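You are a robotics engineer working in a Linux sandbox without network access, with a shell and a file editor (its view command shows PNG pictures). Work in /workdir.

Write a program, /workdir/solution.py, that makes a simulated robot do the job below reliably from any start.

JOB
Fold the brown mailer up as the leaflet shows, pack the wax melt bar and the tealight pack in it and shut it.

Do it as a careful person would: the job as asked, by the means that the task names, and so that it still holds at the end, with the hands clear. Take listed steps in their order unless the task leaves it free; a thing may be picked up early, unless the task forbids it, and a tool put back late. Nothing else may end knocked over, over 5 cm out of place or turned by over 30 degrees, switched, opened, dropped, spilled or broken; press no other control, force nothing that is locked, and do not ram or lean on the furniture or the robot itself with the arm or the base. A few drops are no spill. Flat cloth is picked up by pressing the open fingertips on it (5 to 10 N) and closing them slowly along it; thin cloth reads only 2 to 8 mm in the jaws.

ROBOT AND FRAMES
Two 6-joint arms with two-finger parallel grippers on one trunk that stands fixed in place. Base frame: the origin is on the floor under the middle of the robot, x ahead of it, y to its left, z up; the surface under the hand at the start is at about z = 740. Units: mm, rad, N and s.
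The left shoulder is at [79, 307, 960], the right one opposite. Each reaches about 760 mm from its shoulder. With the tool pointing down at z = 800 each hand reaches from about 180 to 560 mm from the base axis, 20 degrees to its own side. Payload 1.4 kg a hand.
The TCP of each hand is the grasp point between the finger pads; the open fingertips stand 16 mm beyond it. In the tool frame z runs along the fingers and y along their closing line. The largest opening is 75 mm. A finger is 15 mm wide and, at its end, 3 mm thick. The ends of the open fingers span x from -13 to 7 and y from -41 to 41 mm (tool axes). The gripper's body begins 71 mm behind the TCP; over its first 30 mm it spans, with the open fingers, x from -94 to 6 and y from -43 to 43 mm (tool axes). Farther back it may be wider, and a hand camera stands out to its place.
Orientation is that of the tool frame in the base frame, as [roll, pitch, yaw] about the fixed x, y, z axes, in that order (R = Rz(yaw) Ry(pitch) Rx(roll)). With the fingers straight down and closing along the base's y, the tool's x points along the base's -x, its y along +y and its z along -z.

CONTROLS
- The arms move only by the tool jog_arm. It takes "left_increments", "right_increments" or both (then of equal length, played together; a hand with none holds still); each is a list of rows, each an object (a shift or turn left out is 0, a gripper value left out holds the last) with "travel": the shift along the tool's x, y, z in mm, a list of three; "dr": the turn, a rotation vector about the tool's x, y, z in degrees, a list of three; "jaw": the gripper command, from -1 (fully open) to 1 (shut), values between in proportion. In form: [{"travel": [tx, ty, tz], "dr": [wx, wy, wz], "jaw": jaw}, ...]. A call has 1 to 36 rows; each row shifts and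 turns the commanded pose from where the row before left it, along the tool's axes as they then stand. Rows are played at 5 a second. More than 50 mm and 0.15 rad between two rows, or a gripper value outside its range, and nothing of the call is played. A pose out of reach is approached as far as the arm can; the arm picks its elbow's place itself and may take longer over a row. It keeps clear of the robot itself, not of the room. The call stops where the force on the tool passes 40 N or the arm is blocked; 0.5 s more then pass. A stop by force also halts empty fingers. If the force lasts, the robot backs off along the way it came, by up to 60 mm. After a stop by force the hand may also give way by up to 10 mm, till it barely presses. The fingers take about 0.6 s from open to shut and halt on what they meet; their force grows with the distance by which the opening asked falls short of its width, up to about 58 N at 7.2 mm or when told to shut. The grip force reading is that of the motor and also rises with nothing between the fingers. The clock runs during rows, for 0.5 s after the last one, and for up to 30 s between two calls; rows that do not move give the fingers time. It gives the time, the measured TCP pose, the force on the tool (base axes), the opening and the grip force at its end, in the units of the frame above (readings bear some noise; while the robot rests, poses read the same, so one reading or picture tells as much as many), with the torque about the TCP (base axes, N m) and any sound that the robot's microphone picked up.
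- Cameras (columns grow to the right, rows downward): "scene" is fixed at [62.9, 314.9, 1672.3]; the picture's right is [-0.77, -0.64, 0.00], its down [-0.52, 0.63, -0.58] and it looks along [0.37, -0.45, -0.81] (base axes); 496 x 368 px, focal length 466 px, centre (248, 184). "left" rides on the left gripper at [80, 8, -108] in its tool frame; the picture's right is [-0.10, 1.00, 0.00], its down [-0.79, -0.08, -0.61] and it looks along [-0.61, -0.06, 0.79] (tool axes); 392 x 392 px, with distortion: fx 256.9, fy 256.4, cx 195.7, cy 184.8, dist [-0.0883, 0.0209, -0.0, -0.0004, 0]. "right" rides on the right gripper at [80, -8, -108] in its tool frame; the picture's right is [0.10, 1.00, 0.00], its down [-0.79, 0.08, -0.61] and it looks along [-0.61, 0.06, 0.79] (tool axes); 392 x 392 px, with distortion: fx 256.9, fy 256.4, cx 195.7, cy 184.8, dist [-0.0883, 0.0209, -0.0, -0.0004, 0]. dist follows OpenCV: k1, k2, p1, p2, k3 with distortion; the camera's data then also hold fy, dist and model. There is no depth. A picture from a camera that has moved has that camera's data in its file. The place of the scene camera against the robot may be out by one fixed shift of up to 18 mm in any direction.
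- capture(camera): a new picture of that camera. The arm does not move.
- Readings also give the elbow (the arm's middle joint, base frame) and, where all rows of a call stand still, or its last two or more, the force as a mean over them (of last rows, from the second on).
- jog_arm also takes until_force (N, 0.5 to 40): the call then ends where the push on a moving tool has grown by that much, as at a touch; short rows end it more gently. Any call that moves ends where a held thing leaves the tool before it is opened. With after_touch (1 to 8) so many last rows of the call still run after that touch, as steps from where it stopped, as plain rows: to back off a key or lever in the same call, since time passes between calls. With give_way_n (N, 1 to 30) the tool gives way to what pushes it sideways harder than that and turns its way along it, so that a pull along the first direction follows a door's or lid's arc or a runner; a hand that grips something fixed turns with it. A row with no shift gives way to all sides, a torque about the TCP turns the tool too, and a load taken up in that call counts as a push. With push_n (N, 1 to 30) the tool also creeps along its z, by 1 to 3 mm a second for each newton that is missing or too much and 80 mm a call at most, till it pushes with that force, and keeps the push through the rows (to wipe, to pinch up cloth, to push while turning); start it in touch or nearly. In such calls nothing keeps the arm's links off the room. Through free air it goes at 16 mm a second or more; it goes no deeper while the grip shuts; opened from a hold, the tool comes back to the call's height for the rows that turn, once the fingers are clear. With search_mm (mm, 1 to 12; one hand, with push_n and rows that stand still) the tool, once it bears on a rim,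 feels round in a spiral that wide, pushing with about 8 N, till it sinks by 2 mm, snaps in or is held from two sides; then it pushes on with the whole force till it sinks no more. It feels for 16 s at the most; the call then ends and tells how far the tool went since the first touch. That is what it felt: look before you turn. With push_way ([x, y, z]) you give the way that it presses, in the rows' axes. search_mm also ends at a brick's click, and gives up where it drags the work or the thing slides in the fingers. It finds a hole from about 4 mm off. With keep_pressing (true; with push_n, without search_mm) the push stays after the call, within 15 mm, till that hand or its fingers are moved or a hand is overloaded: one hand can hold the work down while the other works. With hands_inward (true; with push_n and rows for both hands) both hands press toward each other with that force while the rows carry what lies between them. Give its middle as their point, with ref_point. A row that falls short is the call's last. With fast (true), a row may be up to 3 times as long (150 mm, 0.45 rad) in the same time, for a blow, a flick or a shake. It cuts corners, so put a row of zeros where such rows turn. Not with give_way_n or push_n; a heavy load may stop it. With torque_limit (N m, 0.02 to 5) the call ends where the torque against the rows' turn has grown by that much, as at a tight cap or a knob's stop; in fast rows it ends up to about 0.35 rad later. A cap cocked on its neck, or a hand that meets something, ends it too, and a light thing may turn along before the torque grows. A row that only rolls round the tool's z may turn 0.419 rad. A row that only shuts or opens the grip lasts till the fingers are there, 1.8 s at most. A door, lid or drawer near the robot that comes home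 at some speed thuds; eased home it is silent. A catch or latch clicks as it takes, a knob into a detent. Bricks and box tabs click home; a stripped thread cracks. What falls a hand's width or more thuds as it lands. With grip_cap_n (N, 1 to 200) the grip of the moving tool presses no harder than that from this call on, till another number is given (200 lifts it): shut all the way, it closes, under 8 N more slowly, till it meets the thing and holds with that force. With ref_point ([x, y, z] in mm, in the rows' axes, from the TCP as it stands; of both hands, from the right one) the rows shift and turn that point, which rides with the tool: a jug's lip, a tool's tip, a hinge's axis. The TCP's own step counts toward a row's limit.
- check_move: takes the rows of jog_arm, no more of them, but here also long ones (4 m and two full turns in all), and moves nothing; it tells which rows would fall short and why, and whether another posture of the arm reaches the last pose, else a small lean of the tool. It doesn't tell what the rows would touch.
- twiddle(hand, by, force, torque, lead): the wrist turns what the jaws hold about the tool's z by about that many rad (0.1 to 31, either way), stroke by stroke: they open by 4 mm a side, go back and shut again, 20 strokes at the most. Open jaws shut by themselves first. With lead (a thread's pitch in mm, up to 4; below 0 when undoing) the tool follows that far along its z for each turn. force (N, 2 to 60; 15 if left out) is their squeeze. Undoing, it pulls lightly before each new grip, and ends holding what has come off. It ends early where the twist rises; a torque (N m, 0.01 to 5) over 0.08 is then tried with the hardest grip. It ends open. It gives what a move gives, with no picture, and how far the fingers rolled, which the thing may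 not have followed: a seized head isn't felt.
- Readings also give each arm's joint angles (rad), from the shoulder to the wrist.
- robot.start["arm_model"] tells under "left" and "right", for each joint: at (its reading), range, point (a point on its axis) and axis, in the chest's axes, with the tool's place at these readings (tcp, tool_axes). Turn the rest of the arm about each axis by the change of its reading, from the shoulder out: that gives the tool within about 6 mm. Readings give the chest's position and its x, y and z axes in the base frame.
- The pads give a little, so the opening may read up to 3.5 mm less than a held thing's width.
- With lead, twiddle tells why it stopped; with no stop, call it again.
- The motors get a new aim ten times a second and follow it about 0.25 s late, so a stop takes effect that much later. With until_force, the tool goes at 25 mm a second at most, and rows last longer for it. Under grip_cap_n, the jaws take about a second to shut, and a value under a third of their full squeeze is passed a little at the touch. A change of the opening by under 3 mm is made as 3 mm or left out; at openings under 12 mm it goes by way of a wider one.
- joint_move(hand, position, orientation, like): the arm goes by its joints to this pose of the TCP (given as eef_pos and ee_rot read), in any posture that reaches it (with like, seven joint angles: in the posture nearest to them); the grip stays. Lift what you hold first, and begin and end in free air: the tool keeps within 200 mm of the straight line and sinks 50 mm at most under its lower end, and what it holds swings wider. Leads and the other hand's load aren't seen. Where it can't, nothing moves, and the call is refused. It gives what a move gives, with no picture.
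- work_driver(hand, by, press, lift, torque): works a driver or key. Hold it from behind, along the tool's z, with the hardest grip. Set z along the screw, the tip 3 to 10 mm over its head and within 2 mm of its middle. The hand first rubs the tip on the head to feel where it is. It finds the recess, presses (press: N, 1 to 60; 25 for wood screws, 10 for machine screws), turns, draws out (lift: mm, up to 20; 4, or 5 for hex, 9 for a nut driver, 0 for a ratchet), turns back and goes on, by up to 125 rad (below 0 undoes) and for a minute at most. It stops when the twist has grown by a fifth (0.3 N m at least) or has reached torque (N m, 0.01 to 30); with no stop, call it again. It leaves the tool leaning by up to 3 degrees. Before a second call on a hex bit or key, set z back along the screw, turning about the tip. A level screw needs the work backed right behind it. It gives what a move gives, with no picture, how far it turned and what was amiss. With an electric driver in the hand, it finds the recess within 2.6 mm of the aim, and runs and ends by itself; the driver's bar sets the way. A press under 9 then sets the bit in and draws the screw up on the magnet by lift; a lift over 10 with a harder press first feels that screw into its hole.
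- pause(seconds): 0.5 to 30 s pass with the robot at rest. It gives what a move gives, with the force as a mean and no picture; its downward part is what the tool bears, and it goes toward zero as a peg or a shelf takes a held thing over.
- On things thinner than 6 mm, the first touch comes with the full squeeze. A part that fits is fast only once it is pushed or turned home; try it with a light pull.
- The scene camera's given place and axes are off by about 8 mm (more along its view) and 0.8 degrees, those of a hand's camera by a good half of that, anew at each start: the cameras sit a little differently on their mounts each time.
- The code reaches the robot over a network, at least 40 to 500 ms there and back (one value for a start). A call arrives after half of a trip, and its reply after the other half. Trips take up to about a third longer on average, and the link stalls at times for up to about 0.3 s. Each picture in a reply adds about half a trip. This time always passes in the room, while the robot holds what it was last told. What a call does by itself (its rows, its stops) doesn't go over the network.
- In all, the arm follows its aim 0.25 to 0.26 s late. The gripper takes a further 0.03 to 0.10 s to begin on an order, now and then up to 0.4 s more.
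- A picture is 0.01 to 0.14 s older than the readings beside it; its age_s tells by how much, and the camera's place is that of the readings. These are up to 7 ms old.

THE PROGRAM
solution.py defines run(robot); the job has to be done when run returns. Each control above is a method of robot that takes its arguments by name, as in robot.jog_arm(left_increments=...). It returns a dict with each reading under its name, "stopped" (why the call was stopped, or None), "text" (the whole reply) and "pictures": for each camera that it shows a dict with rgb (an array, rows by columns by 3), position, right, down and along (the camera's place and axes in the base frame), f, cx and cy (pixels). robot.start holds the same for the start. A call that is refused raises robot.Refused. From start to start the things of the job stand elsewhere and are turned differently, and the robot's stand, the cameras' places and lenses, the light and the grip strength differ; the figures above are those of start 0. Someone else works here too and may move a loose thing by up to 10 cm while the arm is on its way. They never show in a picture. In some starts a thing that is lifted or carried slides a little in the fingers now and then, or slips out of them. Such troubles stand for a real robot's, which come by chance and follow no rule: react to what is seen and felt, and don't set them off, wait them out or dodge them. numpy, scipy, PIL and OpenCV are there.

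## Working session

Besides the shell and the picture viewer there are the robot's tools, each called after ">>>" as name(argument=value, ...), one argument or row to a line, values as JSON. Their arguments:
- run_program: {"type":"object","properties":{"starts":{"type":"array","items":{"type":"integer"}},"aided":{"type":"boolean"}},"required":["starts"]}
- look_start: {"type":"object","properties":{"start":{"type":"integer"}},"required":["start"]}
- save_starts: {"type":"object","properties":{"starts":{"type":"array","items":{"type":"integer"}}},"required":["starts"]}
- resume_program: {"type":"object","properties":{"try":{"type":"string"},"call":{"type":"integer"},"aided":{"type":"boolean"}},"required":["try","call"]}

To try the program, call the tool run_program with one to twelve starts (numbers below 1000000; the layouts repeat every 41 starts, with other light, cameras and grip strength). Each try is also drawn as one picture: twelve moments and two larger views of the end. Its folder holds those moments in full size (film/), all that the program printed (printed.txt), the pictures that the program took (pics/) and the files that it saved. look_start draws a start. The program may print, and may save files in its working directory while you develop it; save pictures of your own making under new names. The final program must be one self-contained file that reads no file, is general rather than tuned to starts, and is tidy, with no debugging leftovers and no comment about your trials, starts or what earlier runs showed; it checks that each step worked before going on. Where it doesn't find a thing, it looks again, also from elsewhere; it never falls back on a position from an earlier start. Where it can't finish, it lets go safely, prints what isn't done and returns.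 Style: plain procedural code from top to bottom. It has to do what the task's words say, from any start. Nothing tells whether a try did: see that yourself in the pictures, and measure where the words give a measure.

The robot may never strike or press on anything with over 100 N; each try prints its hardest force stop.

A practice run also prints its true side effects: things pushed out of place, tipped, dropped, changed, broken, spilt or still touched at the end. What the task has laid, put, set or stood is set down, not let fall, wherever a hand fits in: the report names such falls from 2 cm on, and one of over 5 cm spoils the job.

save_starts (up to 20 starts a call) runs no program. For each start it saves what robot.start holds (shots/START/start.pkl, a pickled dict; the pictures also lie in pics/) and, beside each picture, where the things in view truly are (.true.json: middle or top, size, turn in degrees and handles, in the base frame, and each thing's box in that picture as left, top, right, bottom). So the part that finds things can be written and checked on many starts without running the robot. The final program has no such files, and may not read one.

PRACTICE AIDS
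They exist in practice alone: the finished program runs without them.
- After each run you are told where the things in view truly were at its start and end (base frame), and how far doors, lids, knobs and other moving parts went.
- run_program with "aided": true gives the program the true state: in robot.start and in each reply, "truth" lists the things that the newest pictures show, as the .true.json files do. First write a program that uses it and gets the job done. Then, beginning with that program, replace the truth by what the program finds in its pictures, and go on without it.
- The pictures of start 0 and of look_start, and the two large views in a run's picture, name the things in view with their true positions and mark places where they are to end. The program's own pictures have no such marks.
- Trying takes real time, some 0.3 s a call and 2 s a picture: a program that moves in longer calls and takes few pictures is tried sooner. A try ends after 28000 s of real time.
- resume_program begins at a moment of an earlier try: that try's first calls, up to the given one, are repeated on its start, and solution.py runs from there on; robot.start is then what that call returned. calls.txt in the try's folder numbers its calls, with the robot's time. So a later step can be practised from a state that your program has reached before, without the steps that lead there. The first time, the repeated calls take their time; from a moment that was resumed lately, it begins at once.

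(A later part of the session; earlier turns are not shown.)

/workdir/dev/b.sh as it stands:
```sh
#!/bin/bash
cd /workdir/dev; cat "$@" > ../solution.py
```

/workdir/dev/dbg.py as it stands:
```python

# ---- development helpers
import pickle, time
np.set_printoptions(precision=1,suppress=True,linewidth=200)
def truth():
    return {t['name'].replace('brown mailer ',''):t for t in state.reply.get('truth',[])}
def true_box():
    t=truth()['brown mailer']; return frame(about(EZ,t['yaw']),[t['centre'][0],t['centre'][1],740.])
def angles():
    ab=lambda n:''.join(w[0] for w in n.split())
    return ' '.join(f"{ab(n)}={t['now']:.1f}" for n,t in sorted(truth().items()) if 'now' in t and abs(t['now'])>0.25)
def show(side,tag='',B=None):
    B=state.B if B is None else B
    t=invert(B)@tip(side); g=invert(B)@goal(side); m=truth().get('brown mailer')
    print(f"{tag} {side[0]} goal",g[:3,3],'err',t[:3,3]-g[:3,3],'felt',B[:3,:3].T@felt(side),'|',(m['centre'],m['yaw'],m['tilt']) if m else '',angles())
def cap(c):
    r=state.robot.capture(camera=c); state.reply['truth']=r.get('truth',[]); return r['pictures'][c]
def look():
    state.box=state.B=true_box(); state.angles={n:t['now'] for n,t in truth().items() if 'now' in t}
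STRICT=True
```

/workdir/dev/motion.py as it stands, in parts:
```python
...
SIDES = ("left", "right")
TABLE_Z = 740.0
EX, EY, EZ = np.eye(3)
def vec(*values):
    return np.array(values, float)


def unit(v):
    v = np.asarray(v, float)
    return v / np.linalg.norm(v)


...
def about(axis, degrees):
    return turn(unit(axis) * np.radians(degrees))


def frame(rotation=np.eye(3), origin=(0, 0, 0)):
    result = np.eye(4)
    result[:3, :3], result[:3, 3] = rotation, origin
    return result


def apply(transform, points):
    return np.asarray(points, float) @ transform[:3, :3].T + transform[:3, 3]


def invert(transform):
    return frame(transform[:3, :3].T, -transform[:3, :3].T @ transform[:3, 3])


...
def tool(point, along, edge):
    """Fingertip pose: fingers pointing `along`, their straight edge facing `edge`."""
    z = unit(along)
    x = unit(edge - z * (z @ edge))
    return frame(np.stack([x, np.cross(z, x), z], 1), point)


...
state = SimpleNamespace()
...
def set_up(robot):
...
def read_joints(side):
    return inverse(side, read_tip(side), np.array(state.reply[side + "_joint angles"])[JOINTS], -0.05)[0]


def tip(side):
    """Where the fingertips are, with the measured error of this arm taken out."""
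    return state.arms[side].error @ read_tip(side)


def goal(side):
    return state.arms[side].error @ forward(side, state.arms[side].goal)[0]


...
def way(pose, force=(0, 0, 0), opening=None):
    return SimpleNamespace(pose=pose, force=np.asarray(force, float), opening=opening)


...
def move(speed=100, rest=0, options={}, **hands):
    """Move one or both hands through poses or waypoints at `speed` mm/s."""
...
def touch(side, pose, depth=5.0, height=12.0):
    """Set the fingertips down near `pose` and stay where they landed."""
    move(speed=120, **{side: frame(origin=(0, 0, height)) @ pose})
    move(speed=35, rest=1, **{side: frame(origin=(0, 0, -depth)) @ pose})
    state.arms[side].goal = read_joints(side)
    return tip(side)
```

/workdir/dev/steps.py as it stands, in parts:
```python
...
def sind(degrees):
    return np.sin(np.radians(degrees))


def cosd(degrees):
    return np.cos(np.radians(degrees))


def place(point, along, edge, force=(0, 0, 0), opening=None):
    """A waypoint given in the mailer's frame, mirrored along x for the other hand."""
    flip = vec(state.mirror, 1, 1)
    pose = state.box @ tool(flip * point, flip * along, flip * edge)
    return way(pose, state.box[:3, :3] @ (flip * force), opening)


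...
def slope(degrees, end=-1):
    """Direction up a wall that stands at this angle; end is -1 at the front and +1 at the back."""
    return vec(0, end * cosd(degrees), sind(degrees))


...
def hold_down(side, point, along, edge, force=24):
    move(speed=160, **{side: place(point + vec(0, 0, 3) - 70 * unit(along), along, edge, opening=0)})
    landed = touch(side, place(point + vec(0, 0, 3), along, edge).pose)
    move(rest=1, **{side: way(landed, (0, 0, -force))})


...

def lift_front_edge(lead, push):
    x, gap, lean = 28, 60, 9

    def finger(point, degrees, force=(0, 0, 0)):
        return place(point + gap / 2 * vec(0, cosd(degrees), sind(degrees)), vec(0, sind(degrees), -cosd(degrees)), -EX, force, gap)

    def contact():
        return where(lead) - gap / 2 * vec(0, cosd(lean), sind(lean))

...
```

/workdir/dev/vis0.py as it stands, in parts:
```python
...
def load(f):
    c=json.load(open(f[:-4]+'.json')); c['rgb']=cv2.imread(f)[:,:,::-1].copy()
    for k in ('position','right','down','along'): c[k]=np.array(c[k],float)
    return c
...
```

View /workdir/start0/pics/000_scene.png

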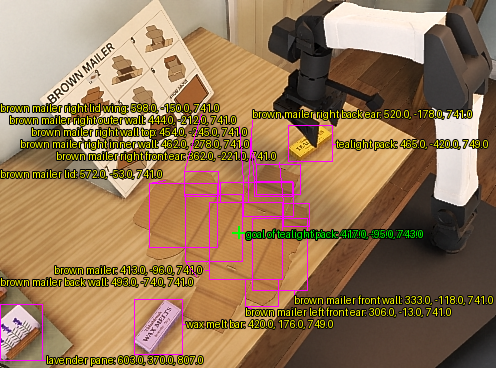

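```bash
cd /workdir/dev; grep -il drag *.py; wc -l e*.py; cat vis0.py mont.py; tail -c 900 ../runs/026_start34/printed.txt; ls ../runs/026_start34 ../runs/026_start34/film; cat ../shots/34/pics/000_scene.true.json | head -c 1500
```

```text
   18 e1.py
   25 e10.py
   25 e11.py
   31 e12.py
   38 e13.py
    3 e14.py
   26 e15.py
   19 e2.py
   25 e3.py
   18 e4.py
   28 e5.py
   25 e6.py
   28 e7.py
   33 e8.py
   23 e9.py
  365 total
import numpy as np, cv2, json
from scipy.spatial.transform import Rotation as Rot
def load(f):
    c=json.load(open(f[:-4]+'.json')); c['rgb']=cv2.imread(f)[:,:,::-1].copy()
    for k in ('position','right','down','along'): c[k]=np.array(c[k],float)
    return c
def camRt(c):
    R=np.array([c['right'],c['down'],c['along']]); u,_,v=np.linalg.svd(R); return (u@v).T,np.array(c['position'],float)
def proj(c,P,R=None,t=None):
    if R is None: R,t=camRt(c)
    q=(np.asarray(P,float)-t)@R; z=np.maximum(q[...,2],1e-3); x=q[...,0]/z; y=q[...,1]/z
    if 'dist' in c:
        k1,k2,p1,p2,k3=c['dist']; r2=np.minimum(x*x+y*y,2.0); d=1+k1*r2+k2*r2*r2+k3*r2**3
        x,y=x*d+2*p1*x*y+p2*(r2+2*x*x),y*d+p1*(r2+2*y*y)+2*p2*x*y
    return np.stack([c['f']*x+c['cx'],c.get('fy',c['f'])*y+c['cy']],-1)
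def ortho(c,B,b,xr,yr,s,R=None,t=None):
    X,Y=np.meshgrid(np.arange(xr[0],xr[1],1/s),np.arange(yr[1],yr[0],-1/s))
    P=np.stack([X,Y,0*X],-1)@B.T+b
    uv=proj(c,P,R,t).astype(np.float32)
    return cv2.remap(c['rgb'],uv[...,0],uv[...,1],cv2.INTER_CUBIC)
import sys, cv2, numpy as np, glob, os
# usage: mont.py out cols scale [rot] files...
out=sys.argv[1]; cols=int(sys.argv[2]); sc=float(sys.argv[3]); fs=sys.argv[4:]
rot=False
if fs[0]=='rot': rot=True; fs=fs[1:]
ims=[]
for f in fs:
    im=cv2.imread(f)
    if rot and ('left' in f or 'right' in f): im=im[::-1,::-1].copy()
    im=cv2.resize(im,None,fx=sc,fy=sc,interpolation=cv2.INTER_CUBIC if sc>1 else cv2.INTER_AREA)
    cv2.putText(im,os.path.basename(f)[:-4],(3,13),0,0.45,(0,0,0),3);cv2.putText(im,os.path.basename(f)[:-4],(3,13),0,0.45,(255,255,255),1)
    ims.append(im)
h=max(i.shape[0] for i in ims);w=max(i.shape[1] for i in ims)
rows=(len(ims)+cols-1)//cols
M=np.zeros((h*rows,w*cols,3),np.uint8)
for k,im in enumerate(ims): M[k//cols*h:k//cols*h+im.shape[0],k%cols*w:k%cols*w+im.shape[1]]=im
cv2.imwrite(out,M)
25 [274.2  -1.1] [264.3  -0.3]
6 [263.    3.3] [-9.1  0.7]; 12 [264.    6.9] [-8.1  1. ]; 18 [263.5  12.5] [-8.2  0.6]; 24 [263.6  18.4] [-7.7  0.7]; bw=2.6 l=2.7 tf=0.3
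22.9 [272.1   0.3] 24.3 [272.1   0.3] 25.7 [272.1   0.3] tf=0.3
-- 278.9202956827802 -0.9792619851622009 [263.5  -0.3] [263.   -0.4]
6 [263.4   1.4] [-8.7  0.8]; 12 [263.7   8. ] [-8.2  0.7]; 18 [263.7  12.1] [-8.1  0.8]; 24 [263.3  19.4] [-7.9  0.3]; bw=2.8 l=2.9 tf=0.4
40.6 [272.1   0.4] 42.0 [272.1   0.4] 43.3 [272.1   0.4] tf=0.4
-- 278.29014725431057 -1.1867340177822783 [263.2  -0.3] [263.1  -0.5]
6 [263.8   0.9] [-8.3  0.5]; 12 [264.    6.7] [-8.   0.6]; 18 [263.9  12.6] [-7.9  0.7]; 24 [263.2  18.7] [-8.   0.3]; 36 [262.1  31.8] [-7.6  0.5]; 48 [260.2  43. ] [-7.3  0.6]; 60 [257.7  54.6] [-7.   0.6]; 72 [238.2  75.7] [-33.9  73.4]; l=0.6 tf=0.6
63.6 [272.1   2.3] 65.0 [272.1   2.3] 66.3 [272.1   2.3] l=0.6 tf=0.6
../runs/026_start34:
calls.txt
film
film.png
pics
printed.txt
solution.py

../runs/026_start34/film:
00_0s.png
01_6s.png
02_11s.png
03_17s.png
04_23s.png
05_28s.png
06_41s.png
07_46s.png
08_53s.png
09_58s.png
10_64s.png
11_68s.png
{"time_s": 0.0, "things": [{"name": "brown mailer", "centre": [362.0, -123.0, 741.0], "size": [176.0, 103.0, 3.0], "yaw": -9.0, "tilt": 0, "foot_top_z": [740.0, 743.0], "box": [175, 187, 258, 229]}, {"name": "wax melt bar", "centre": [370.0, 265.0, 749.0], "size": [100.0, 42.0, 18.0], "yaw": -115.0, "tilt": 0, "foot_top_z": [740.0, 758.0], "box": [182, 77, 208, 107]}, {"name": "brown mailer inside", "top": [363.0, -119.0, 743.0], "size": [132.0, 76.0], "yaw": -9.0}, {"name": "tealight pack", "centre": [404.0, -362.0, 749.0], "size": [120.0, 42.0, 19.0], "yaw": -70.0, "tilt": 0, "foot_top_z": [740.0, 759.0], "box": [233, 270, 285, 334]}, {"name": "brown mailer left lid wing", "centre": [289.0, 55.0, 741.0], "handles": [[267.0, 68.0, 741.0]], "moves": "turns", "axis": [0.15, 0.99, 0.0], "pivot": [311.0, 50.0, 741.0], "now": 0.0, "shut_open":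 [90.0, 0.0], "box": [161, 140, 184, 169]}, {"name": "brown mailer left back ear", "centre": [268.0, -26.0, 741.0], "handles": [[251.0, -27.0, 741.0]], "moves": "turns", "axis": [0.15, 0.99, 0.0], "pivot": [291.0, -27.0, 741.0], "now": 0.0, "shut_open": [90.0, 0.0], "box": [158, 170, 179, 190]}, {"name": "brown mailer lid", "centre": [387.0, 40.0, 741.0], "moves": "turns", "axis": [0.99, -0.15, 0.0], "pivot": [380.0, -10.0, 741.0], "now": -0.0, "shut_open": [90.0, 0.0], "box": [183, 136, 248, 169]}, {"name": "brown mailer back wall", "centre": [375.0, -41.0, 741.0], "moves": "turns", "axis": [0.99, -0.15, 0.0], "pivot": [370.0, -72.0, 741.0]
```

```bash
cd /workdir/dev; python3 - <<'E'
import pickle,numpy as np,json,glob
np.set_printoptions(precision=1,suppress=True,linewidth=200)
s=pickle.load(open('../shots/34/start.pkl','rb'))
print(s.keys()); m=s['arm_model']['right']
for k,v in m.items(): print(k,np.round(np.array(v,float),3).tolist() if not isinstance(v,str) else v)
for n in range(40):
    T={}
    for f in glob.glob(f'../shots/{n}/pics/*.true.json'):
        d=json.load(open(f)); d=d if isinstance(d,list) else d.get('things',d)
        for t in d: T[t['name']]=t
    print(n,end=': ')
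    for k in ('brown mailer','wax melt bar','tealight pack'):
        t=T.get(k); print((round(t['centre'][0]),round(t['centre'][1]),round(t['yaw'])) if t else None,end=' ')
    print(end='| ' if n%2==0 else '\n')
E
```

```text
dict_keys(['stopped', 'text', 'time_s', 'left_eef_pos', 'left_ee_rot', 'left_force', 'left_ft_torque', 'left_opening', 'left_finger_force', 'left_joint angles', 'left_elbow', 'right_eef_pos', 'right_ee_rot', 'right_force', 'right_ft_torque', 'right_opening', 'right_finger_force', 'right_joint angles', 'right_elbow', 'chest position', 'chest axes', 'pictures', 'arm_model'])
at [-0.845, 0.385, 0.0, 1.464, 1.28, 1.569, -0.832]
range [[-2.583, 3.019], [-1.536, 2.059], [0.0, 0.0], [0.035, 3.054], [-1.536, 1.536], [0.035, 3.107], [-2.059, 2.059]]
point [[60.0, -300.0, -40.9], [73.3, -314.9, 0.0], [73.3, -314.9, 0.0], [139.1, -389.1, 244.7], [306.3, -577.7, 235.1], [333.2, -608.0, 161.7], [307.3, -578.8, 125.9]]
axis [[0.0, 0.0, 1.0], [0.748, 0.664, 0.0], [0.0, 0.0, 0.0], [0.748, 0.664, 0.0], [0.748, 0.664, 0.0], [-0.664, 0.748, -0.013], [0.01, -0.009, -1.0]]
slides [0.0, 0.0, 0.0, 0.0, 0.0, 0.0, 0.0]
tcp [264.7, -579.3, -5.6]
tool_axes [[-1.0, 0.014, -0.01], [0.014, 1.0, -0.009], [0.01, -0.009, -1.0]]
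0: (413, -96, -75) (420, 176, -83) (465, -420, -99) | 1: (310, -194, -85) (412, 173, -110) (425, -410, -106) 
2: (287, -116, -115) (368, 229, -93) (355, -368, -83) | 3: (396, -69, -105) (384, 268, -115) (397, -419, -85) 
4: (423, -18, -112) (430, 238, -112) (419, -413, -92) | 5: (478, 6, -63) (496, 259, -80) (471, -382, -72) 
6: (393, -81, -98) (472, 248, -64) (449, -391, -88) | 7: (336, -43, -77) (386, 268, -85) (418, -358, -127) 
8: (450, 124, -66) (454, 403, -87) (427, -265, -88) | 9: (360, -29, -89) (401, 260, -82) (421, -362, -75) 
10: (452, 112, -62) (474, 361, -99) (438, -280, -98) | 11: (313, -119, -126) (361, 231, -115) (377, -415, -91) 
12: (361, -154, -60) (349, 264, -127) (375, -413, -87) | 13: (363, -36, -131) (414, 246, -91) (379, -358, -68) 
14: (471, 59, -114) (489, 319, -102) (502, -295, -74) | 15: (329, 17, -92) (365, 366, -104) (350, -312, -74) 
16: (447, -92, -76) (430, 258, -83) (428, -404, -77) | 17: (422, 88, -120) (400, 350, -104) (404, -252, -65) 
18: (410, -32, -120) (465, 289, -111) (462, -363, -89) | 19: (368, 9, -53) (342, 278, -94) (371, -387, -97) 
20: (351, -59, -84) (424, 264, -85) (427, -384, -90) | 21: (488, -109, -102) (520, 213, -100) (483, -423, -128) 
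22: (454, -30, -113) (447, 361, -112) (441, -310, -71) | 23: (364, -71, -54) (387, 266, -103) (423, -386, -104) 
24: (402, 56, -108) (466, 329, -111) (423, -340, -82) | 25: (309, -109, -101) (330, 231, -105) (375, -389, -112) 
26: (397, -144, -41) (391, 209, -96) (392, -364, -92) | 27: (507, 88, 149) (525, 331, -79) (480, -256, -101) 
28: (516, -117, 34) (498, 240, -90) (498, -380, -90) | 29: (351, -42, -87) (404, 312, -67) (380, -339, -90) 
30: (433, 34, -96) (464, 330, -69) (476, -328, -64) | 31: (368, -88, -89) (387, 236, -100) (407, -413, -103) 
32: (334, -18, -151) (329, 240, -50) (338, -366, -66) | 33: (388, 111, -120) (407, 372, -93) (391, -307, -114) 
34: (362, -123, -9) (370, 265, -115) (404, -362, -70) | 35: (486, 11, -92) (470, 294, -107) (482, -339, -95) 
36: (336, -32, -129) (372, 253, -95) (408, -414, -91) | 37: (418, 85, -105) (419, 374, -96) (405, -258, -86) 
38: (361, -83, -50) (351, 295, -118) (347, -339, -91) | 39: (378, -16, -104) (426, 281, -92) (371, -345, -121) 
```

```bash
cd /workdir/dev; cp steps.py steps_old.py; python3 - <<'E'
s=open('steps.py').read()
s=s[:s.index('def lift_front_edge')]
s+='''
def flat_pose(x, y, degrees):
    return frame(about(EZ, degrees), (x, y, TABLE_Z))


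def heading(pose):
    return np.degrees(np.arctan2(pose[1, 0], pose[0, 0]))


def slide_blank(target):
    """One stroke: both hands press on the flat blank and slide it toward `target`."""
    middle = vec(0, 60, 0)
    swing = (heading(target) - heading(state.box) + 180) % 360 - 180
    swing = swing / np.ceil(abs(swing) / 55 + 1e-6)

    def pose(share):
        centre = (1 - share) * apply(state.box, middle) + share * apply(target, middle)
        return flat_pose(*centre[:2], heading(state.box) + share * swing) @ frame(origin=-middle)

    spots = np.array([(x, y, 3) for x in range(-190, 191, 10) for y in range(-90, 251, 10) if abs(x) <= 55 or abs(y) <= 30], float)
    grips, leans = {}, {}
    for side, sign in zip(SIDES, (1, -1)):
        wish = vec(min(apply(pose(0.5), middle)[0], 430), apply(pose(0.5), middle)[1] + sign * 110, TABLE_Z)
        grips[side] = spots[np.argmin(np.linalg.norm(apply(pose(0.5), spots) - wish, axis=1))]
        leans[side] = vec(0.25, -0.25 * sign, -1)

    def hand(side, share, height=0, force=(0, 0, 0)):
        return way(tool(apply(pose(share), grips[side]) + height * EZ, leans[side], -EX), force, 0)

    move(speed=200, **{side: [hand(side, 0, 70), hand(side, 0, 12)] for side in SIDES})
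    move(speed=35, rest=1, **{side: hand(side, 0, -4) for side in SIDES})
    landed = {side: tip(side)[:3, 3] - apply(pose(0), grips[side]) for side in SIDES}
    for side in SIDES:
        grips[side] = grips[side] + pose(0)[:3, :3].T @ landed[side]
    paths = {}
    for side in SIDES:
        paths[side] = [hand(side, 0, 0, -PRESS * EZ)]
        for share in np.linspace(0.1, 1, 10):
            along = unit(apply(pose(share), grips[side]) - apply(pose(share - 0.1), grips[side]))
            paths[side].append(hand(side, share, 0, PRESS * (0.4 * along - EZ)))
    move(speed=70, rest=1, **paths)
    print('drag miss', {side: tip(side)[:3, 3] - goal(side)[:3, 3] for side in SIDES})
    for side in SIDES:
        state.arms[side].goal = read_joints(side)
    move(speed=200, **{side: [goal(side), frame(origin=(0, 0, 70)) @ goal(side)] for side in SIDES})
    return pose(1)

PRESS = 6
'''
open('steps.py','w').write(s)
E
cat > e16.py <<'E'
def flap_edge():
    t=truth(); a=np.radians(np.cumsum([t[n]['now'] if n in t else 0 for n in ('back wall','lid','tuck flap')])); L=vec(63,99.6,58)
    return vec(51.5+L@np.cos(a),L@np.sin(a))
def all_truth():
    T={}
    for c in ('scene','left','right'):
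        cap(c); T.update(truth())
    return T
def run(robot):
    set_up(robot); state.mirror=1; T=truth(); look()
    w,t=T.get('wax melt bar'),T.get('tealight pack')
    target=flat_pose(np.clip((w['centre'][0]+t['centre'][0])/2,360,430),(w['centre'][1]+t['centre'][1])/2-95,0)
    for k in range(5):
        if abs(heading(state.box))<6 and np.linalg.norm(state.box[:2,3]-target[:2,3])<15: break
        p=slide_blank(target); cap('left'); look(); print('want',p[:2,3],round(heading(p)),'got',state.box[:2,3],heading(state.box))
    lead,other='right','left'
    gap=60
    def finger(y,z,degrees,force=(0,0,0),gap=gap):
        return place(vec(0,y,z)+gap/2*vec(0,-cosd(degrees),sind(degrees)),vec(0,-sind(degrees),-cosd(degrees)),-EX,force,gap)
    def contact():
        p=invert(state.box)@tip(other); n=p[:3,1]*-np.sign(p[1,1]); return (p[:3,3]-n*gap/2)[1:]
    move(speed=160,**{lead:place(vec(0,-40,90),-slope(56),-EX,opening=0),other:finger(240,110,10)})
    hold_down(lead,vec(0,-12,0),-slope(56),-EX,20); cap(other)
    for lean,push,top in ((10,5,9),(10,5,9),(15,5,24),(20,5,26)):
        move(speed=100,**{other:[finger(284,max(20,contact()[1]),lean),finger(284,20,lean)]})
        touch(other,finger(282,0,lean).pose,depth=4); y,z0=contact()
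        move(speed=20,rest=1,**{other:[finger(y,z0,lean,(0,-f,-3)) for f in np.linspace(0,8,5)]}); c=contact()
        move(speed=20,**{other:finger(c[0],z0,lean,(0,-push,-2))}); y0=contact()[0]
        path=[]
        for a in np.arange(1.5,top+0.1,1.5):
            e=min(a,16); A=np.cumsum([a,.78*e,.3*e]); L=vec(63,99.6,58)
            path.append(finger(y0-220.6+L@cosd(A),z0+L@sind(A),lean+A[2]*0.8,-push*slope(A[2],1)+(0.8+e/12)*slope(A[2]+90,1)))
        move(speed=60,**{other:path}); q=contact(); print(lean,push,'y %.0f %.0f %.0f'%(y,c[0],y0),q,flap_edge(),angles(),end=' -> ')
        move(speed=150,**{other:finger(q[0]+30*cosd(A[2]),q[1]+10*sind(A[2]),lean+A[2]*.8)})
        print(flap_edge(),angles())
        if flap_edge()[1]>15: break
E
./b.sh motion.py dbg.py steps.py e16.py
```

```text
(no output)
```

>>> run_program(
  starts=[9,0,35],
  aided=true,
)

```text
start 9: the program ran to its end; ended at 107 s after 59 calls; force stops 0; side effects: order box is still touched; picture: runs/027_start9/film.png
truly, at the start (base frame, mm): brown mailer middle [360.0, -29.0, 741.0], turned -89.0 degrees; wax melt bar middle [401.0, 260.0, 749.0], turned -82.0 degrees; brown mailer inside top [364.0, -29.0, 743.0], turned -89.0 degrees; tealight pack middle [421.0, -362.0, 749.0], turned -75.0 degrees; brown mailer left front ear middle [277.0, 77.0, 741.0], turned to -0.0 degrees (shut 90.0, open 0.0); brown mailer front wall middle [277.0, -30.0, 741.0], turned to 0.0 degrees (shut 90.0, open 0.0); brown mailer left outer wall middle [359.0, 91.0, 741.0], turned to -0.0 degrees (shut 90.0, open 0.0); brown mailer left wall top middle [358.0, 126.0, 741.0], turned to -0.0 degrees (shut 90.0, open 0.0); brown mailer left inner wall middle [358.0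, 159.0, 741.0], turned to -0.0 degrees (shut 90.0, open 0.0); brown mailer left back ear middle [440.0, 79.0, 741.0], turned to 0.0 degrees (shut 90.0, open 0.0); brown mailer right front ear middle [280.0, -138.0, 741.0], turned to -0.0 degrees (shut 90.0, open 0.0); brown mailer back wall middle [443.0, -28.0, 741.0], turned to -0.0 degrees (shut 90.0, open 0.0); brown mailer right outer wall middle [362.0, -149.0, 741.0], turned to -0.0 degrees (shut 90.0, open 0.0); brown mailer left lid wing middle [523.0, 73.0, 741.0], turned to 0.0 degrees (shut 90.0, open 0.0); brown mailer right wall top middle [362.0, -184.0, 741.0], turned to -0.0 degrees (shut 90.0, open 0.0); brown mailer right back ear middle [443.0, -136.0, 741.0], turned to 0.0 degrees (shut 90.0, open 0.0)
truly, at the end (base frame, mm): brown mailer middle [399.0, -142.0, 741.0], turned -10.0 degrees; wax melt bar middle [401.0, 260.0, 749.0], turned -82.0 degrees; brown mailer inside top [400.0, -138.0, 743.0], turned -10.0 degrees; tealight pack middle [429.0, -378.0, 749.0], turned -79.0 degrees; brown mailer front wall middle [385.0, -223.0, 742.0], turned to 0.0 degrees (shut 90.0, open 0.0); brown mailer back wall middle [413.0, -60.0, 741.0], turned to -0.0 degrees (shut 90.0, open 0.0); brown mailer right outer wall middle [517.0, -162.0, 742.0], turned to 0.1 degrees (shut 90.0, open 0.0); brown mailer right front ear middle [492.0, -240.0, 742.0], turned to 0.0 degrees (shut 90.0, open 0.0); brown mailer left outer wall middle [281.0, -122.0, 742.0], turned to 0.1 degrees (shut 90.0, open 0.0); brown mailer left front ear middle [279.0, -204.0, 742.0], turned to 0.0 degrees (shut 90.0, open 0.0); brown mailer right back ear middle [519.0, -79.0, 742.0], turned to 0.1 degrees (shut 90.0, open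 0.0); brown mailer left back ear middle [306.0, -44.0, 742.0], turned to 0.1 degrees (shut 90.0, open 0.0); brown mailer right wall top middle [552.0, -167.0, 742.0], turned to 0.1 degrees (shut 90.0, open 0.0); brown mailer left wall top middle [246.0, -116.0, 742.0], turned to -0.0 degrees (shut 90.0, open 0.0); brown mailer tuck flap middle [439.0, 97.0, 742.0], turned to 0.5 degrees (shut 90.0, open 0.0); brown mailer lid middle [426.0, 20.0, 742.0], turned to 0.0 degrees (shut 90.0, open 0.0)
truly, parts that move: brown mailer left front ear turns from 90 (shut) to 0 (open) degrees: -0 at the start, -0 to -0 on the way, 0 at the end; brown mailer front wall turns from 90 (shut) to 0 (open) degrees: 0 at the start, 0 to 0 on the way, 0 at the end; brown mailer left outer wall turns from 90 (shut) to 0 (open) degrees: -0 at the start, -0 to 0.1 on the way, 0.1 at the end; brown mailer left wall top turns from 90 (shut) to 0 (open) degrees: -0 at the start, -0 to -0 on the way, -0 at the end; brown mailer left inner wall turns from 90 (shut) to 0 (open) degrees: -0 at the start, -0 to -0 on the way, -0 at the end; brown mailer left back ear turns from 90 (shut) to 0 (open) degrees: 0 at the start, 0 to 0.1 on the way, 0.1 at the end; brown mailer right front ear turns from 90 (shut) to 0 (open) degrees: -0 at the start, -0 to -0 on the way, 0 at the end; brown mailer back wall turns from 90 (shut) to 0 (open) degrees: -0 at the start, -0 to 7.7 on the way, -0 at the end
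drag miss {'left': array([9.5, 2.2, 1.7]), 'right': array([-8.1, -4. , -0.3])}
want [ 368.9 -128.8] -44 got [356. -96.] -64.0
drag miss {'left': array([4.6, 1. , 0.2]), 'right': array([-8.5, -2.9, -0.2])}
want [ 379.2 -136.9] -32 got [ 365. -123.] -44.0
drag miss {'left': array([7.6, 3.5, 0.8]), 'right': array([-11.2,  -2.5,   0. ])}
want [ 411. -146.] 0 got [ 390. -136.] -20.0
drag miss {'left': array([8.1, 1.3, 0.1]), 'right': array([-6. , -2.6,  0. ])}
want [ 411. -146.] 0 got [ 397. -142.] -11.0
drag miss {'left': array([10.1, -0.3,  0.6]), 'right': array([-13.7,  -0.1,   0.1])}
want [ 411. -146.] 0 got [ 399. -143.] -10.0
10 5 y 279 268 268 [261.6  50.2] [265.2  52. ] bw=7.1 l=8.1 tf=3.0 -> [272.1   2.1] l=0.5 tf=0.7
10 5 y 282 279 268 [261.2  50.3] [264.6  54.5] bw=7.7 l=8.3 tf=2.7 -> [272.1   0.9] bw=0.3 l=-0.4 tf=0.8
15 5 y 280 267 267 [215.  117.3] [272.1   1. ] l=-0.3 tf=1.0 -> [272.1   1. ] l=-0.3 tf=1.0
20 5 y 281 267 267 [213.1 119. ] [272.1   0.5] tf=0.5 -> [272.1   0.5] tf=0.5

start 0: the program ran to its end; ended at 100 s after 59 calls; force stops 0; side effects: order box is still touched; picture: runs/027_start0/film.png
truly, at the start (base frame, mm): brown mailer middle [413.0, -96.0, 741.0], turned -75.0 degrees; wax melt bar middle [420.0, 176.0, 749.0], turned -83.0 degrees; brown mailer inside top [417.0, -95.0, 743.0], turned -75.0 degrees; tealight pack middle [465.0, -420.0, 749.0], turned -99.0 degrees; brown mailer right front ear middle [362.0, -221.0, 741.0], turned to -0.0 degrees (shut 90.0, open 0.0); brown mailer right inner wall middle [462.0, -278.0, 741.0], turned to -0.0 degrees (shut 90.0, open 0.0); brown mailer right wall top middle [454.0, -245.0, 741.0], turned to -0.0 degrees (shut 90.0, open 0.0); brown mailer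 right outer wall middle [444.0, -212.0, 741.0], turned to -0.0 degrees (shut 90.0, open 0.0); brown mailer right back ear middle [520.0, -178.0, 741.0], turned to 0.0 degrees (shut 90.0, open 0.0); brown mailer front wall middle [333.0, -118.0, 741.0], turned to 0.0 degrees (shut 90.0, open 0.0); brown mailer back wall middle [493.0, -74.0, 741.0], turned to -0.0 degrees (shut 90.0, open 0.0); lavender pane middle [603.0, 370.0, 807.0], turned -90.0 degrees; brown mailer right lid wing middle [598.0, -150.0, 741.0], turned to 0.0 degrees (shut 90.0, open 0.0); heather pane middle [603.0, 495.0, 807.0], turned -90.0 degrees; brown mailer left front ear middle [306.0, -13.0, 741.0], turned to -0.0 degrees (shut 90.0, open 0.0); brown mailer lid middle [572.0, -53.0, 741.0], turned to -0.0 degrees (shut 90.0, open 0.0)
truly, at the end (base frame, mm): brown mailer middle [424.0, -214.0, 741.0], turned -7.0 degrees; wax melt bar middle [420.0, 176.0, 749.0], turned -83.0 degrees; brown mailer inside top [424.0, -210.0, 743.0], turned -7.0 degrees; tealight pack middle [466.0, -430.0, 749.0], turned -101.0 degrees; brown mailer front wall middle [413.0, -296.0, 742.0], turned to 0.2 degrees (shut 90.0, open 0.0); brown mailer back wall middle [434.0, -132.0, 742.0], turned to 0.1 degrees (shut 90.0, open 0.0); brown mailer right outer wall middle [543.0, -229.0, 742.0], turned to 0.1 degrees (shut 90.0, open 0.0); brown mailer left outer wall middle [305.0, -199.0, 742.0], turned to 0.1 degrees (shut 90.0, open 0.0); brown mailer right front ear middle [520.0, -309.0, 742.0], turned to 0.0 degrees (shut 90.0, open 0.0); brown mailer left front ear middle [307.0, -282.0, 742.0], turned to 0.0 degrees (shut 90.0, open 0.0); brown mailer tuck flap middle [454.0, 26.0, 742.0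], turned to 1.1 degrees (shut 90.0, open 0.0); brown mailer right back ear middle [541.0, -147.0, 742.0], turned to 0.1 degrees (shut 90.0, open 0.0); brown mailer left back ear middle [327.0, -120.0, 742.0], turned to 0.1 degrees (shut 90.0, open 0.0); brown mailer right wall top middle [577.0, -234.0, 742.0], turned to 0.1 degrees (shut 90.0, open 0.0); brown mailer left wall top middle [270.0, -195.0, 742.0], turned to -0.0 degrees (shut 90.0, open 0.0); brown mailer lid middle [444.0, -51.0, 742.0], turned to -0.2 degrees (shut 90.0, open 0.0)
truly, parts that move: brown mailer right front ear turns from 90 (shut) to 0 (open) degrees: -0 at the start, -0 to -0 on the way, 0 at the end; brown mailer right inner wall turns from 90 (shut) to 0 (open) degrees: -0 at the start, -0 to 0.1 on the way, 0.1 at the end; brown mailer right wall top turns from 90 (shut) to 0 (open) degrees: -0 at the start, -0 to 0.1 on the way, 0.1 at the end; brown mailer right outer wall turns from 90 (shut) to 0 (open) degrees: -0 at the start, -0 to 0.1 on the way, 0.1 at the end; brown mailer right back ear turns from 90 (shut) to 0 (open) degrees: 0 at the start, 0 to 0.1 on the way, 0.1 at the end; brown mailer front wall turns from 90 (shut) to 0 (open) degrees: 0 at the start, 0 to 0.2 on the way, 0.2 at the end; brown mailer back wall turns from 90 (shut) to 0 (open) degrees: -0 at the start, -0 to 6.6 on the way, 0.1 at the end; brown mailer right lid wing turns from 90 (shut) to 0 (open) degrees: 0 at the start, 0 to 0.1 on the way, 0 at the end
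drag miss {'left': array([ 0.9, -0.9,  1.9]), 'right': array([-2.1, -3. , -0.9])}
want [ 393.5 -204.6] -38 got [ 391. -171.] -52.99999999999999
drag miss {'left': array([5.3, 3. , 0.8]), 'right': array([0.3, 0.8, 0.2])}
want [ 430. -217.] 0 got [ 417. -201.] -20.0
drag miss {'left': array([10.3,  3.6,  0.6]), 'right': array([-8.1, -2.4, -0.7])}
want [ 430. -217.] 0 got [ 423. -211.] -11.0
drag miss {'left': array([10.1,  0.3,  0.3]), 'right': array([-5.1, -2. , -0.4])}
want [ 430. -217.] 0 got [ 423. -214.] -8.0
drag miss {'left': array([ 9.4, -0.2,  0.4]), 'right': array([-10.7,  -1.2,  -0.6])}
want [ 430. -217.] 0 got [ 424. -214.] -7.0
10 5 y 281 261 260 [256.1  50.8] [266.3  47.9] bw=6.3 l=7.7 tf=2.9 -> [272.1   1.9] l=0.4 tf=0.8
10 5 y 280 260 260 [255.6  49.7] [266.  49.] bw=6.6 l=7.8 tf=2.6 -> [272.1   0.6] l=-0.4 tf=0.9
15 5 y 280 261 261 [206.7 116.6] [272.1   1. ] l=-0.3 tf=1.0 -> [272.1   1. ] l=-0.3 tf=1.0
20 5 y 281 260 260 [205.1 120.3] [272.1   0.9] tf=1.1 -> [272.1   0.9] tf=1.1

start 35: the program ran to its end; ended at 101 s after 59 calls; force stops 0; side effects: order box is still touched; picture: runs/027_start35/film.png
truly, at the start (base frame, mm): brown mailer middle [486.0, 11.0, 741.0], turned -92.0 degrees; wax melt bar middle [470.0, 294.0, 749.0], turned -107.0 degrees; brown mailer inside top [490.0, 10.0, 743.0], turned -92.0 degrees; tealight pack middle [482.0, -339.0, 749.0], turned -95.0 degrees; brown mailer left front ear middle [407.0, 120.0, 741.0], turned to -0.0 degrees (shut 90.0, open 0.0); brown mailer front wall middle [403.0, 13.0, 741.0], turned to 0.0 degrees (shut 90.0, open 0.0); brown mailer left outer wall middle [489.0, 130.0, 741.0], turned to -0.0 degrees (shut 90.0, open 0.0); brown mailer left wall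 top middle [490.0, 165.0, 741.0], turned to -0.0 degrees (shut 90.0, open 0.0); brown mailer left inner wall middle [491.0, 199.0, 741.0], turned to -0.0 degrees (shut 90.0, open 0.0); brown mailer right front ear middle [401.0, -95.0, 741.0], turned to -0.0 degrees (shut 90.0, open 0.0); brown mailer left back ear middle [570.0, 116.0, 741.0], turned to 0.0 degrees (shut 90.0, open 0.0); brown mailer back wall middle [569.0, 8.0, 741.0], turned to -0.0 degrees (shut 90.0, open 0.0); brown mailer right outer wall middle [482.0, -109.0, 741.0], turned to -0.0 degrees (shut 90.0, open 0.0); brown mailer right wall top middle [481.0, -144.0, 741.0], turned to -0.0 degrees (shut 90.0, open 0.0); brown mailer right back ear middle [564.0, -99.0, 741.0], turned to 0.0 degrees (shut 90.0, open 0.0); brown mailer right inner wall middle [480.0, -178.0, 741.0], turned to -0.0 degrees (shut 90.0, open 0.0)
truly, at the end (base frame, mm): brown mailer middle [426.0, -118.0, 741.0], turned -6.0 degrees; wax melt bar middle [470.0, 294.0, 749.0], turned -107.0 degrees; brown mailer inside top [426.0, -114.0, 743.0], turned -6.0 degrees; brown mailer front wall middle [418.0, -200.0, 742.0], turned to 0.2 degrees (shut 90.0, open 0.0); brown mailer back wall middle [434.0, -35.0, 742.0], turned to 0.1 degrees (shut 90.0, open 0.0); brown mailer right outer wall middle [545.0, -129.0, 742.0], turned to 0.1 degrees (shut 90.0, open 0.0); brown mailer right front ear middle [525.0, -209.0, 742.0], turned to 0.0 degrees (shut 90.0, open 0.0); brown mailer left outer wall middle [306.0, -106.0, 742.0], turned to 0.1 degrees (shut 90.0, open 0.0); brown mailer left front ear middle [311.0, -188.0, 742.0], turned to 0.0 degrees (shut 90.0, open 0.0); brown mailer right back ear middle [541.0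, -47.0, 742.0], turned to 0.1 degrees (shut 90.0, open 0.0); brown mailer left back ear middle [327.0, -26.0, 742.0], turned to 0.0 degrees (shut 90.0, open 0.0); brown mailer right wall top middle [580.0, -133.0, 742.0], turned to 0.0 degrees (shut 90.0, open 0.0); brown mailer tuck flap middle [449.0, 123.0, 742.0], turned to 1.0 degrees (shut 90.0, open 0.0); brown mailer left wall top middle [272.0, -103.0, 742.0], turned to 0.1 degrees (shut 90.0, open 0.0); brown mailer lid middle [442.0, 46.0, 742.0], turned to -0.2 degrees (shut 90.0, open 0.0); brown mailer right inner wall middle [614.0, -136.0, 742.0], turned to -0.0 degrees (shut 90.0, open 0.0)
truly, parts that move: brown mailer left front ear turns from 90 (shut) to 0 (open) degrees: -0 at the start, -0 to -0 on the way, 0 at the end; brown mailer front wall turns from 90 (shut) to 0 (open) degrees: 0 at the start, 0 to 0.2 on the way, 0.2 at the end; brown mailer left outer wall turns from 90 (shut) to 0 (open) degrees: -0 at the start, -0 to 0.1 on the way, 0.1 at the end; brown mailer left wall top turns from 90 (shut) to 0 (open) degrees: -0 at the start, -0 to 0.1 on the way, 0.1 at the end; brown mailer left inner wall turns from 90 (shut) to 0 (open) degrees: -0 at the start, -0 to -0 on the way, -0 at the end; brown mailer right front ear turns from 90 (shut) to 0 (open) degrees: -0 at the start, -0 to -0 on the way, 0 at the end; brown mailer left back ear turns from 90 (shut) to 0 (open) degrees: 0 at the start, 0 to 0 on the way, 0 at the end; brown mailer back wall turns from 90 (shut) to 0 (open) degrees: -0 at the start, -0 to 7.8 on the way, 0.1 at the end
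drag miss {'left': array([1.3, 3.9, 0.5]), 'right': array([ 1. , -2.4, -1.2])}
want [386.8 -99.2] -46 got [394. -75.] -51.0
drag miss {'left': array([ 3.4,  3.8, -0.2]), 'right': array([ 0.1, -0.6, -0.4])}
want [ 430.  -117.5] 0 got [ 420. -103.] -20.0
drag miss {'left': array([10.7,  2.2, -0.6]), 'right': array([-6.5, -2.5, -0.1])}
want [ 430.  -117.5] 0 got [ 424. -114.] -9.0
drag miss {'left': array([ 9.4,  1.2, -0.7]), 'right': array([-6.1, -1.8, -0.4])}
want [ 430.  -117.5] 0 got [ 425. -116.] -7.0
drag miss {'left': array([ 9.8,  0. , -0.5]), 'right': array([-6.5, -2.9, -0.6])}
want [ 430.  -117.5] 0 got [ 425. -116.] -6.000000000000001
10 5 y 281 278 268 [261.4  52.7] [265.4  51.3] bw=7.0 l=8.0 tf=2.9 -> [272.1   2.2] l=0.5 tf=0.8
10 5 y 283 279 267 [259.5  54.1] [264.6  54.6] bw=7.8 l=8.2 tf=2.7 -> [272.1   0.6] bw=0.3 l=-0.5 tf=0.8
15 5 y 282 266 266 [213.7 119.3] [272.1   0.5] bw=0.4 l=-0.7 tf=0.9 -> [272.1   0.5] bw=0.4 l=-0.7 tf=0.9
20 5 y 282 266 266 [211.3 122.3] [272.1   0.8] tf=1.0 -> [272.1   0.8] tf=1.0
```

```bash
cd /workdir/dev; sed -n 24,40p ../runs/027_start9/calls.txt | cut -c1-110
cat > e17.py <<'E'
def flap_edge():
    t=truth(); a=np.radians(np.cumsum([t[n]['now'] if n in t else 0 for n in ('back wall','lid','tuck flap')])); L=vec(63,99.6,58)
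    return vec(51.5+L@np.cos(a),L@np.sin(a))
def run(robot):
    set_up(robot); state.mirror=1; cap('left'); look()
    lead,other='right','left'
    gap=60
    def finger(y,z,degrees,force=(0,0,0),gap=gap):
        return place(vec(0,y,z)+gap/2*vec(0,-cosd(degrees),sind(degrees)),vec(0,-sind(degrees),-cosd(degrees)),-EX,force,gap)
    def contact():
        p=invert(state.box)@tip(other); n=p[:3,1]*-np.sign(p[1,1]); return (p[:3,3]-n*gap/2)[1:]
    move(speed=160,**{lead:place(vec(0,-40,90),-slope(56),-EX,opening=0),other:finger(240,110,10)})
    hold_down(lead,vec(0,-12,0),-slope(56),-EX,20); cap(other)
    for lean,gain,push in ((8,1,5),(8,1,8),(8,1,11),(8,.5,8),(8,0,8),(8,1.3,8),(8,.5,11),(8,.5,5)):
        move(speed=100,**{other:[finger(284,max(20,contact()[1]),lean),finger(284,20,lean)]})
        touch(other,finger(282,0,lean).pose,depth=4); y,z0=contact()
        move(speed=20,rest=1,**{other:[finger(y,z0,lean,(0,-f,-3)) for f in np.linspace(0,9,5)]}); c=contact()
        move(speed=20,**{other:finger(c[0],z0,lean,(0,-push,-2))}); y0=contact()[0]
        print('\n',lean,gain,push,'y %.0f %.0f %.0f'%(y,c[0],y0),end=': ')
        last=0
        for top in (6,9,12,15,18,21):
            path=[]
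            for a in np.arange(last+1.5,top+0.1,1.5):
                A=np.cumsum([a,1.15*a,.4*min(a,16)]); L=vec(63,99.6,58)
                path.append(finger(y0-220.6+L@cosd(A),z0+L@sind(A),lean+A[2]*gain,-push*slope(A[2],1)+(0.8+a/12)*slope(A[2]+90,1)))
            move(speed=60,**{other:path}); q=contact(); last=top
            e=flap_edge(); print('%.0f'%e[1],end=' ')
            if e[1]<q[1]-15: break
            held=angles()
        print(held,end=' -> ')
        move(speed=150,**{other:finger(q[0]+30*cosd(A[2]),q[1]+10*sind(A[2]),lean+A[2]*gain)})
        print(flap_edge(),angles(),end='')
        if flap_edge()[1]>15: break
E
./b.sh motion.py dbg.py steps.py e17.py
```

```text
24 46.4 s jog_arm
25 46.7 s capture
26 48.5 s jog_arm
27 49.8 s jog_arm
28 51.2 s jog_arm
29 53.0 s jog_arm
30 54.5 s jog_arm
31 54.8 s capture
32 57.4 s jog_arm
33 58.5 s jog_arm
34 60.2 s jog_arm
35 62.2 s jog_arm
36 63.7 s jog_arm
37 65.8 s jog_arm
38 67.1 s jog_arm
39 69.0 s jog_arm
40 70.0 s jog_arm
```

>>> resume_program(
  try="027_start9",
  call=31,
  aided=true,
)

```text
start 9: the program crashed; ended at 61 s after 5 calls; force stops 1, the hardest at 42 N; side effects: none; picture: runs/028_start9/film.png
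truly, at the start (base frame, mm): brown mailer middle [360.0, -29.0, 741.0], turned -89.0 degrees; wax melt bar middle [401.0, 260.0, 749.0], turned -82.0 degrees; brown mailer inside top [364.0, -29.0, 743.0], turned -89.0 degrees; tealight pack middle [421.0, -362.0, 749.0], turned -75.0 degrees; brown mailer left front ear middle [277.0, 77.0, 741.0], turned to -0.0 degrees (shut 90.0, open 0.0); brown mailer front wall middle [277.0, -30.0, 741.0], turned to 0.0 degrees (shut 90.0, open 0.0); brown mailer left outer wall middle [359.0, 91.0, 741.0], turned to -0.0 degrees (shut 90.0, open 0.0); brown mailer left wall top middle [358.0, 126.0, 741.0], turned to -0.0 degrees (shut 90.0, open 0.0); brown mailer left inner wall middle [358.0, 159.0, 741.0], turned to -0.0 degrees (shut 90.0, open 0.0); brown mailer left back ear middle [440.0, 79.0, 741.0], turned to 0.0 degrees (shut 90.0, open 0.0); brown mailer right front ear middle [280.0, -138.0, 741.0], turned to -0.0 degrees (shut 90.0, open 0.0); brown mailer back wall middle [443.0, -28.0, 741.0], turned to -0.0 degrees (shut 90.0, open 0.0); brown mailer right outer wall middle [362.0, -149.0, 741.0], turned to -0.0 degrees (shut 90.0, open 0.0); brown mailer left lid wing middle [523.0, 73.0, 741.0], turned to 0.0 degrees (shut 90.0, open 0.0); brown mailer right wall top middle [362.0, -184.0, 741.0], turned to -0.0 degrees (shut 90.0, open 0.0); brown mailer right back ear middle [443.0, -136.0, 741.0], turned to 0.0 degrees (shut 90.0, open 0.0)
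truly, at the end (base frame, mm): brown mailer middle [398.0, -142.0, 742.0], turned -10.0 degrees; wax melt bar middle [401.0, 260.0, 749.0], turned -82.0 degrees; brown mailer inside top [399.0, -138.0, 743.0], turned -10.0 degrees; tealight pack middle [429.0, -378.0, 749.0], turned -79.0 degrees; brown mailer front wall middle [383.0, -224.0, 742.0], turned to 0.0 degrees (shut 90.0, open 0.0); brown mailer left front ear middle [278.0, -203.0, 742.0], turned to 0.1 degrees (shut 90.0, open 0.0); brown mailer left outer wall middle [280.0, -121.0, 742.0], turned to -0.0 degrees (shut 90.0, open 0.0); brown mailer tuck flap middle [441.0, 96.0, 742.0], turned to 0.0 degrees (shut 90.0, open 0.0); brown mailer right front ear middle [489.0, -242.0, 742.0], turned to 0.0 degrees (shut 90.0, open 0.0); brown mailer lid middle [428.0, 20.0, 742.0], turned to 0.0 degrees (shut 90.0, open 0.0); brown mailer left wall top middle [246.0, -115.0, 742.0], turned to 0.0 degrees (shut 90.0, open 0.0); brown mailer back wall middle [413.0, -60.0, 742.0], turned to -0.0 degrees (shut 90.0, open 0.0); brown mailer right outer wall middle [516.0, -164.0, 742.0], turned to 0.0 degrees (shut 90.0, open 0.0); brown mailer left lid wing middle [329.0, 37.0, 742.0], turned to 0.1 degrees (shut 90.0, open 0.0); brown mailer right lid wing middle [526.0, 2.0, 742.0], turned to 0.1 degrees (shut 90.0, open 0.0); brown mailer left back ear middle [307.0, -43.0, 742.0], turned to 0.1 degrees (shut 90.0, open 0.0)
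truly, parts that move: brown mailer left front ear turns from 90 (shut) to 0 (open) degrees: -0 at the start, -0 to 0.1 on the way, 0.1 at the end; brown mailer front wall turns from 90 (shut) to 0 (open) degrees: 0 at the start, 0 to 0 on the way, 0 at the end; brown mailer left outer wall turns from 90 (shut) to 0 (open) degrees: -0 at the start, -0 to -0 on the way, -0 at the end; brown mailer left wall top turns from 90 (shut) to 0 (open) degrees: -0 at the start, -0 to -0 on the way, 0 at the end; brown mailer left inner wall turns from 90 (shut) to 0 (open) degrees: -0 at the start, -0 to -0 on the way, 0 at the end; brown mailer left back ear turns from 90 (shut) to 0 (open) degrees: 0 at the start, 0 to 0.1 on the way, 0.1 at the end; brown mailer right front ear turns from 90 (shut) to 0 (open) degrees: -0 at the start, -0 to -0 on the way, 0 at the end; brown mailer back wall turns from 90 (shut) to 0 (open) degrees: -0 at the start, -0 to -0 on the way, -0 at the end
STOP stopped in row 2 (right hand): the force on the tool passed its limit at 42 N (the readings are from after the stop); the commanded pose is now the measured one
Traceback (most recent call last):
  File "solution.py", line 364, in run
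    hold_down(lead,vec(0,-12,0),-slope(56),-EX,20); cap(other)
    ~~~~~~~~~^^^^^^^^^^^^^^^^^^^^^^^^^^^^^^^^^^^^^
  File "solution.py", line 294, in hold_down
    landed = touch(side, place(point + vec(0, 0, 3), along, edge).pose)
  File "solution.py", line 234, in touch
    move(speed=35, rest=1, **{side: frame(origin=(0, 0, -depth)) @ pose})
    ~~~~^^^^^^^^^^^^^^^^^^^^^^^^^^^^^^^^^^^^^^^^^^^^^^^^^^^^^^^^^^^^^^^^^
  File "solution.py", line 217, in move
    return play({side: part + [part[-1]] * rest for side, part in rows.items()}, **options)
  File "solution.py", line 194, in play
    if STRICT: raise Trouble(fault)
               ^^^^^^^^^^^^^^^^^^^^
<run_path>.Trouble: stopped in row 2 (right hand): the force on the tool passed its limit at 42 N (the readings are from after the stop); the commanded pose is now the measured one
```

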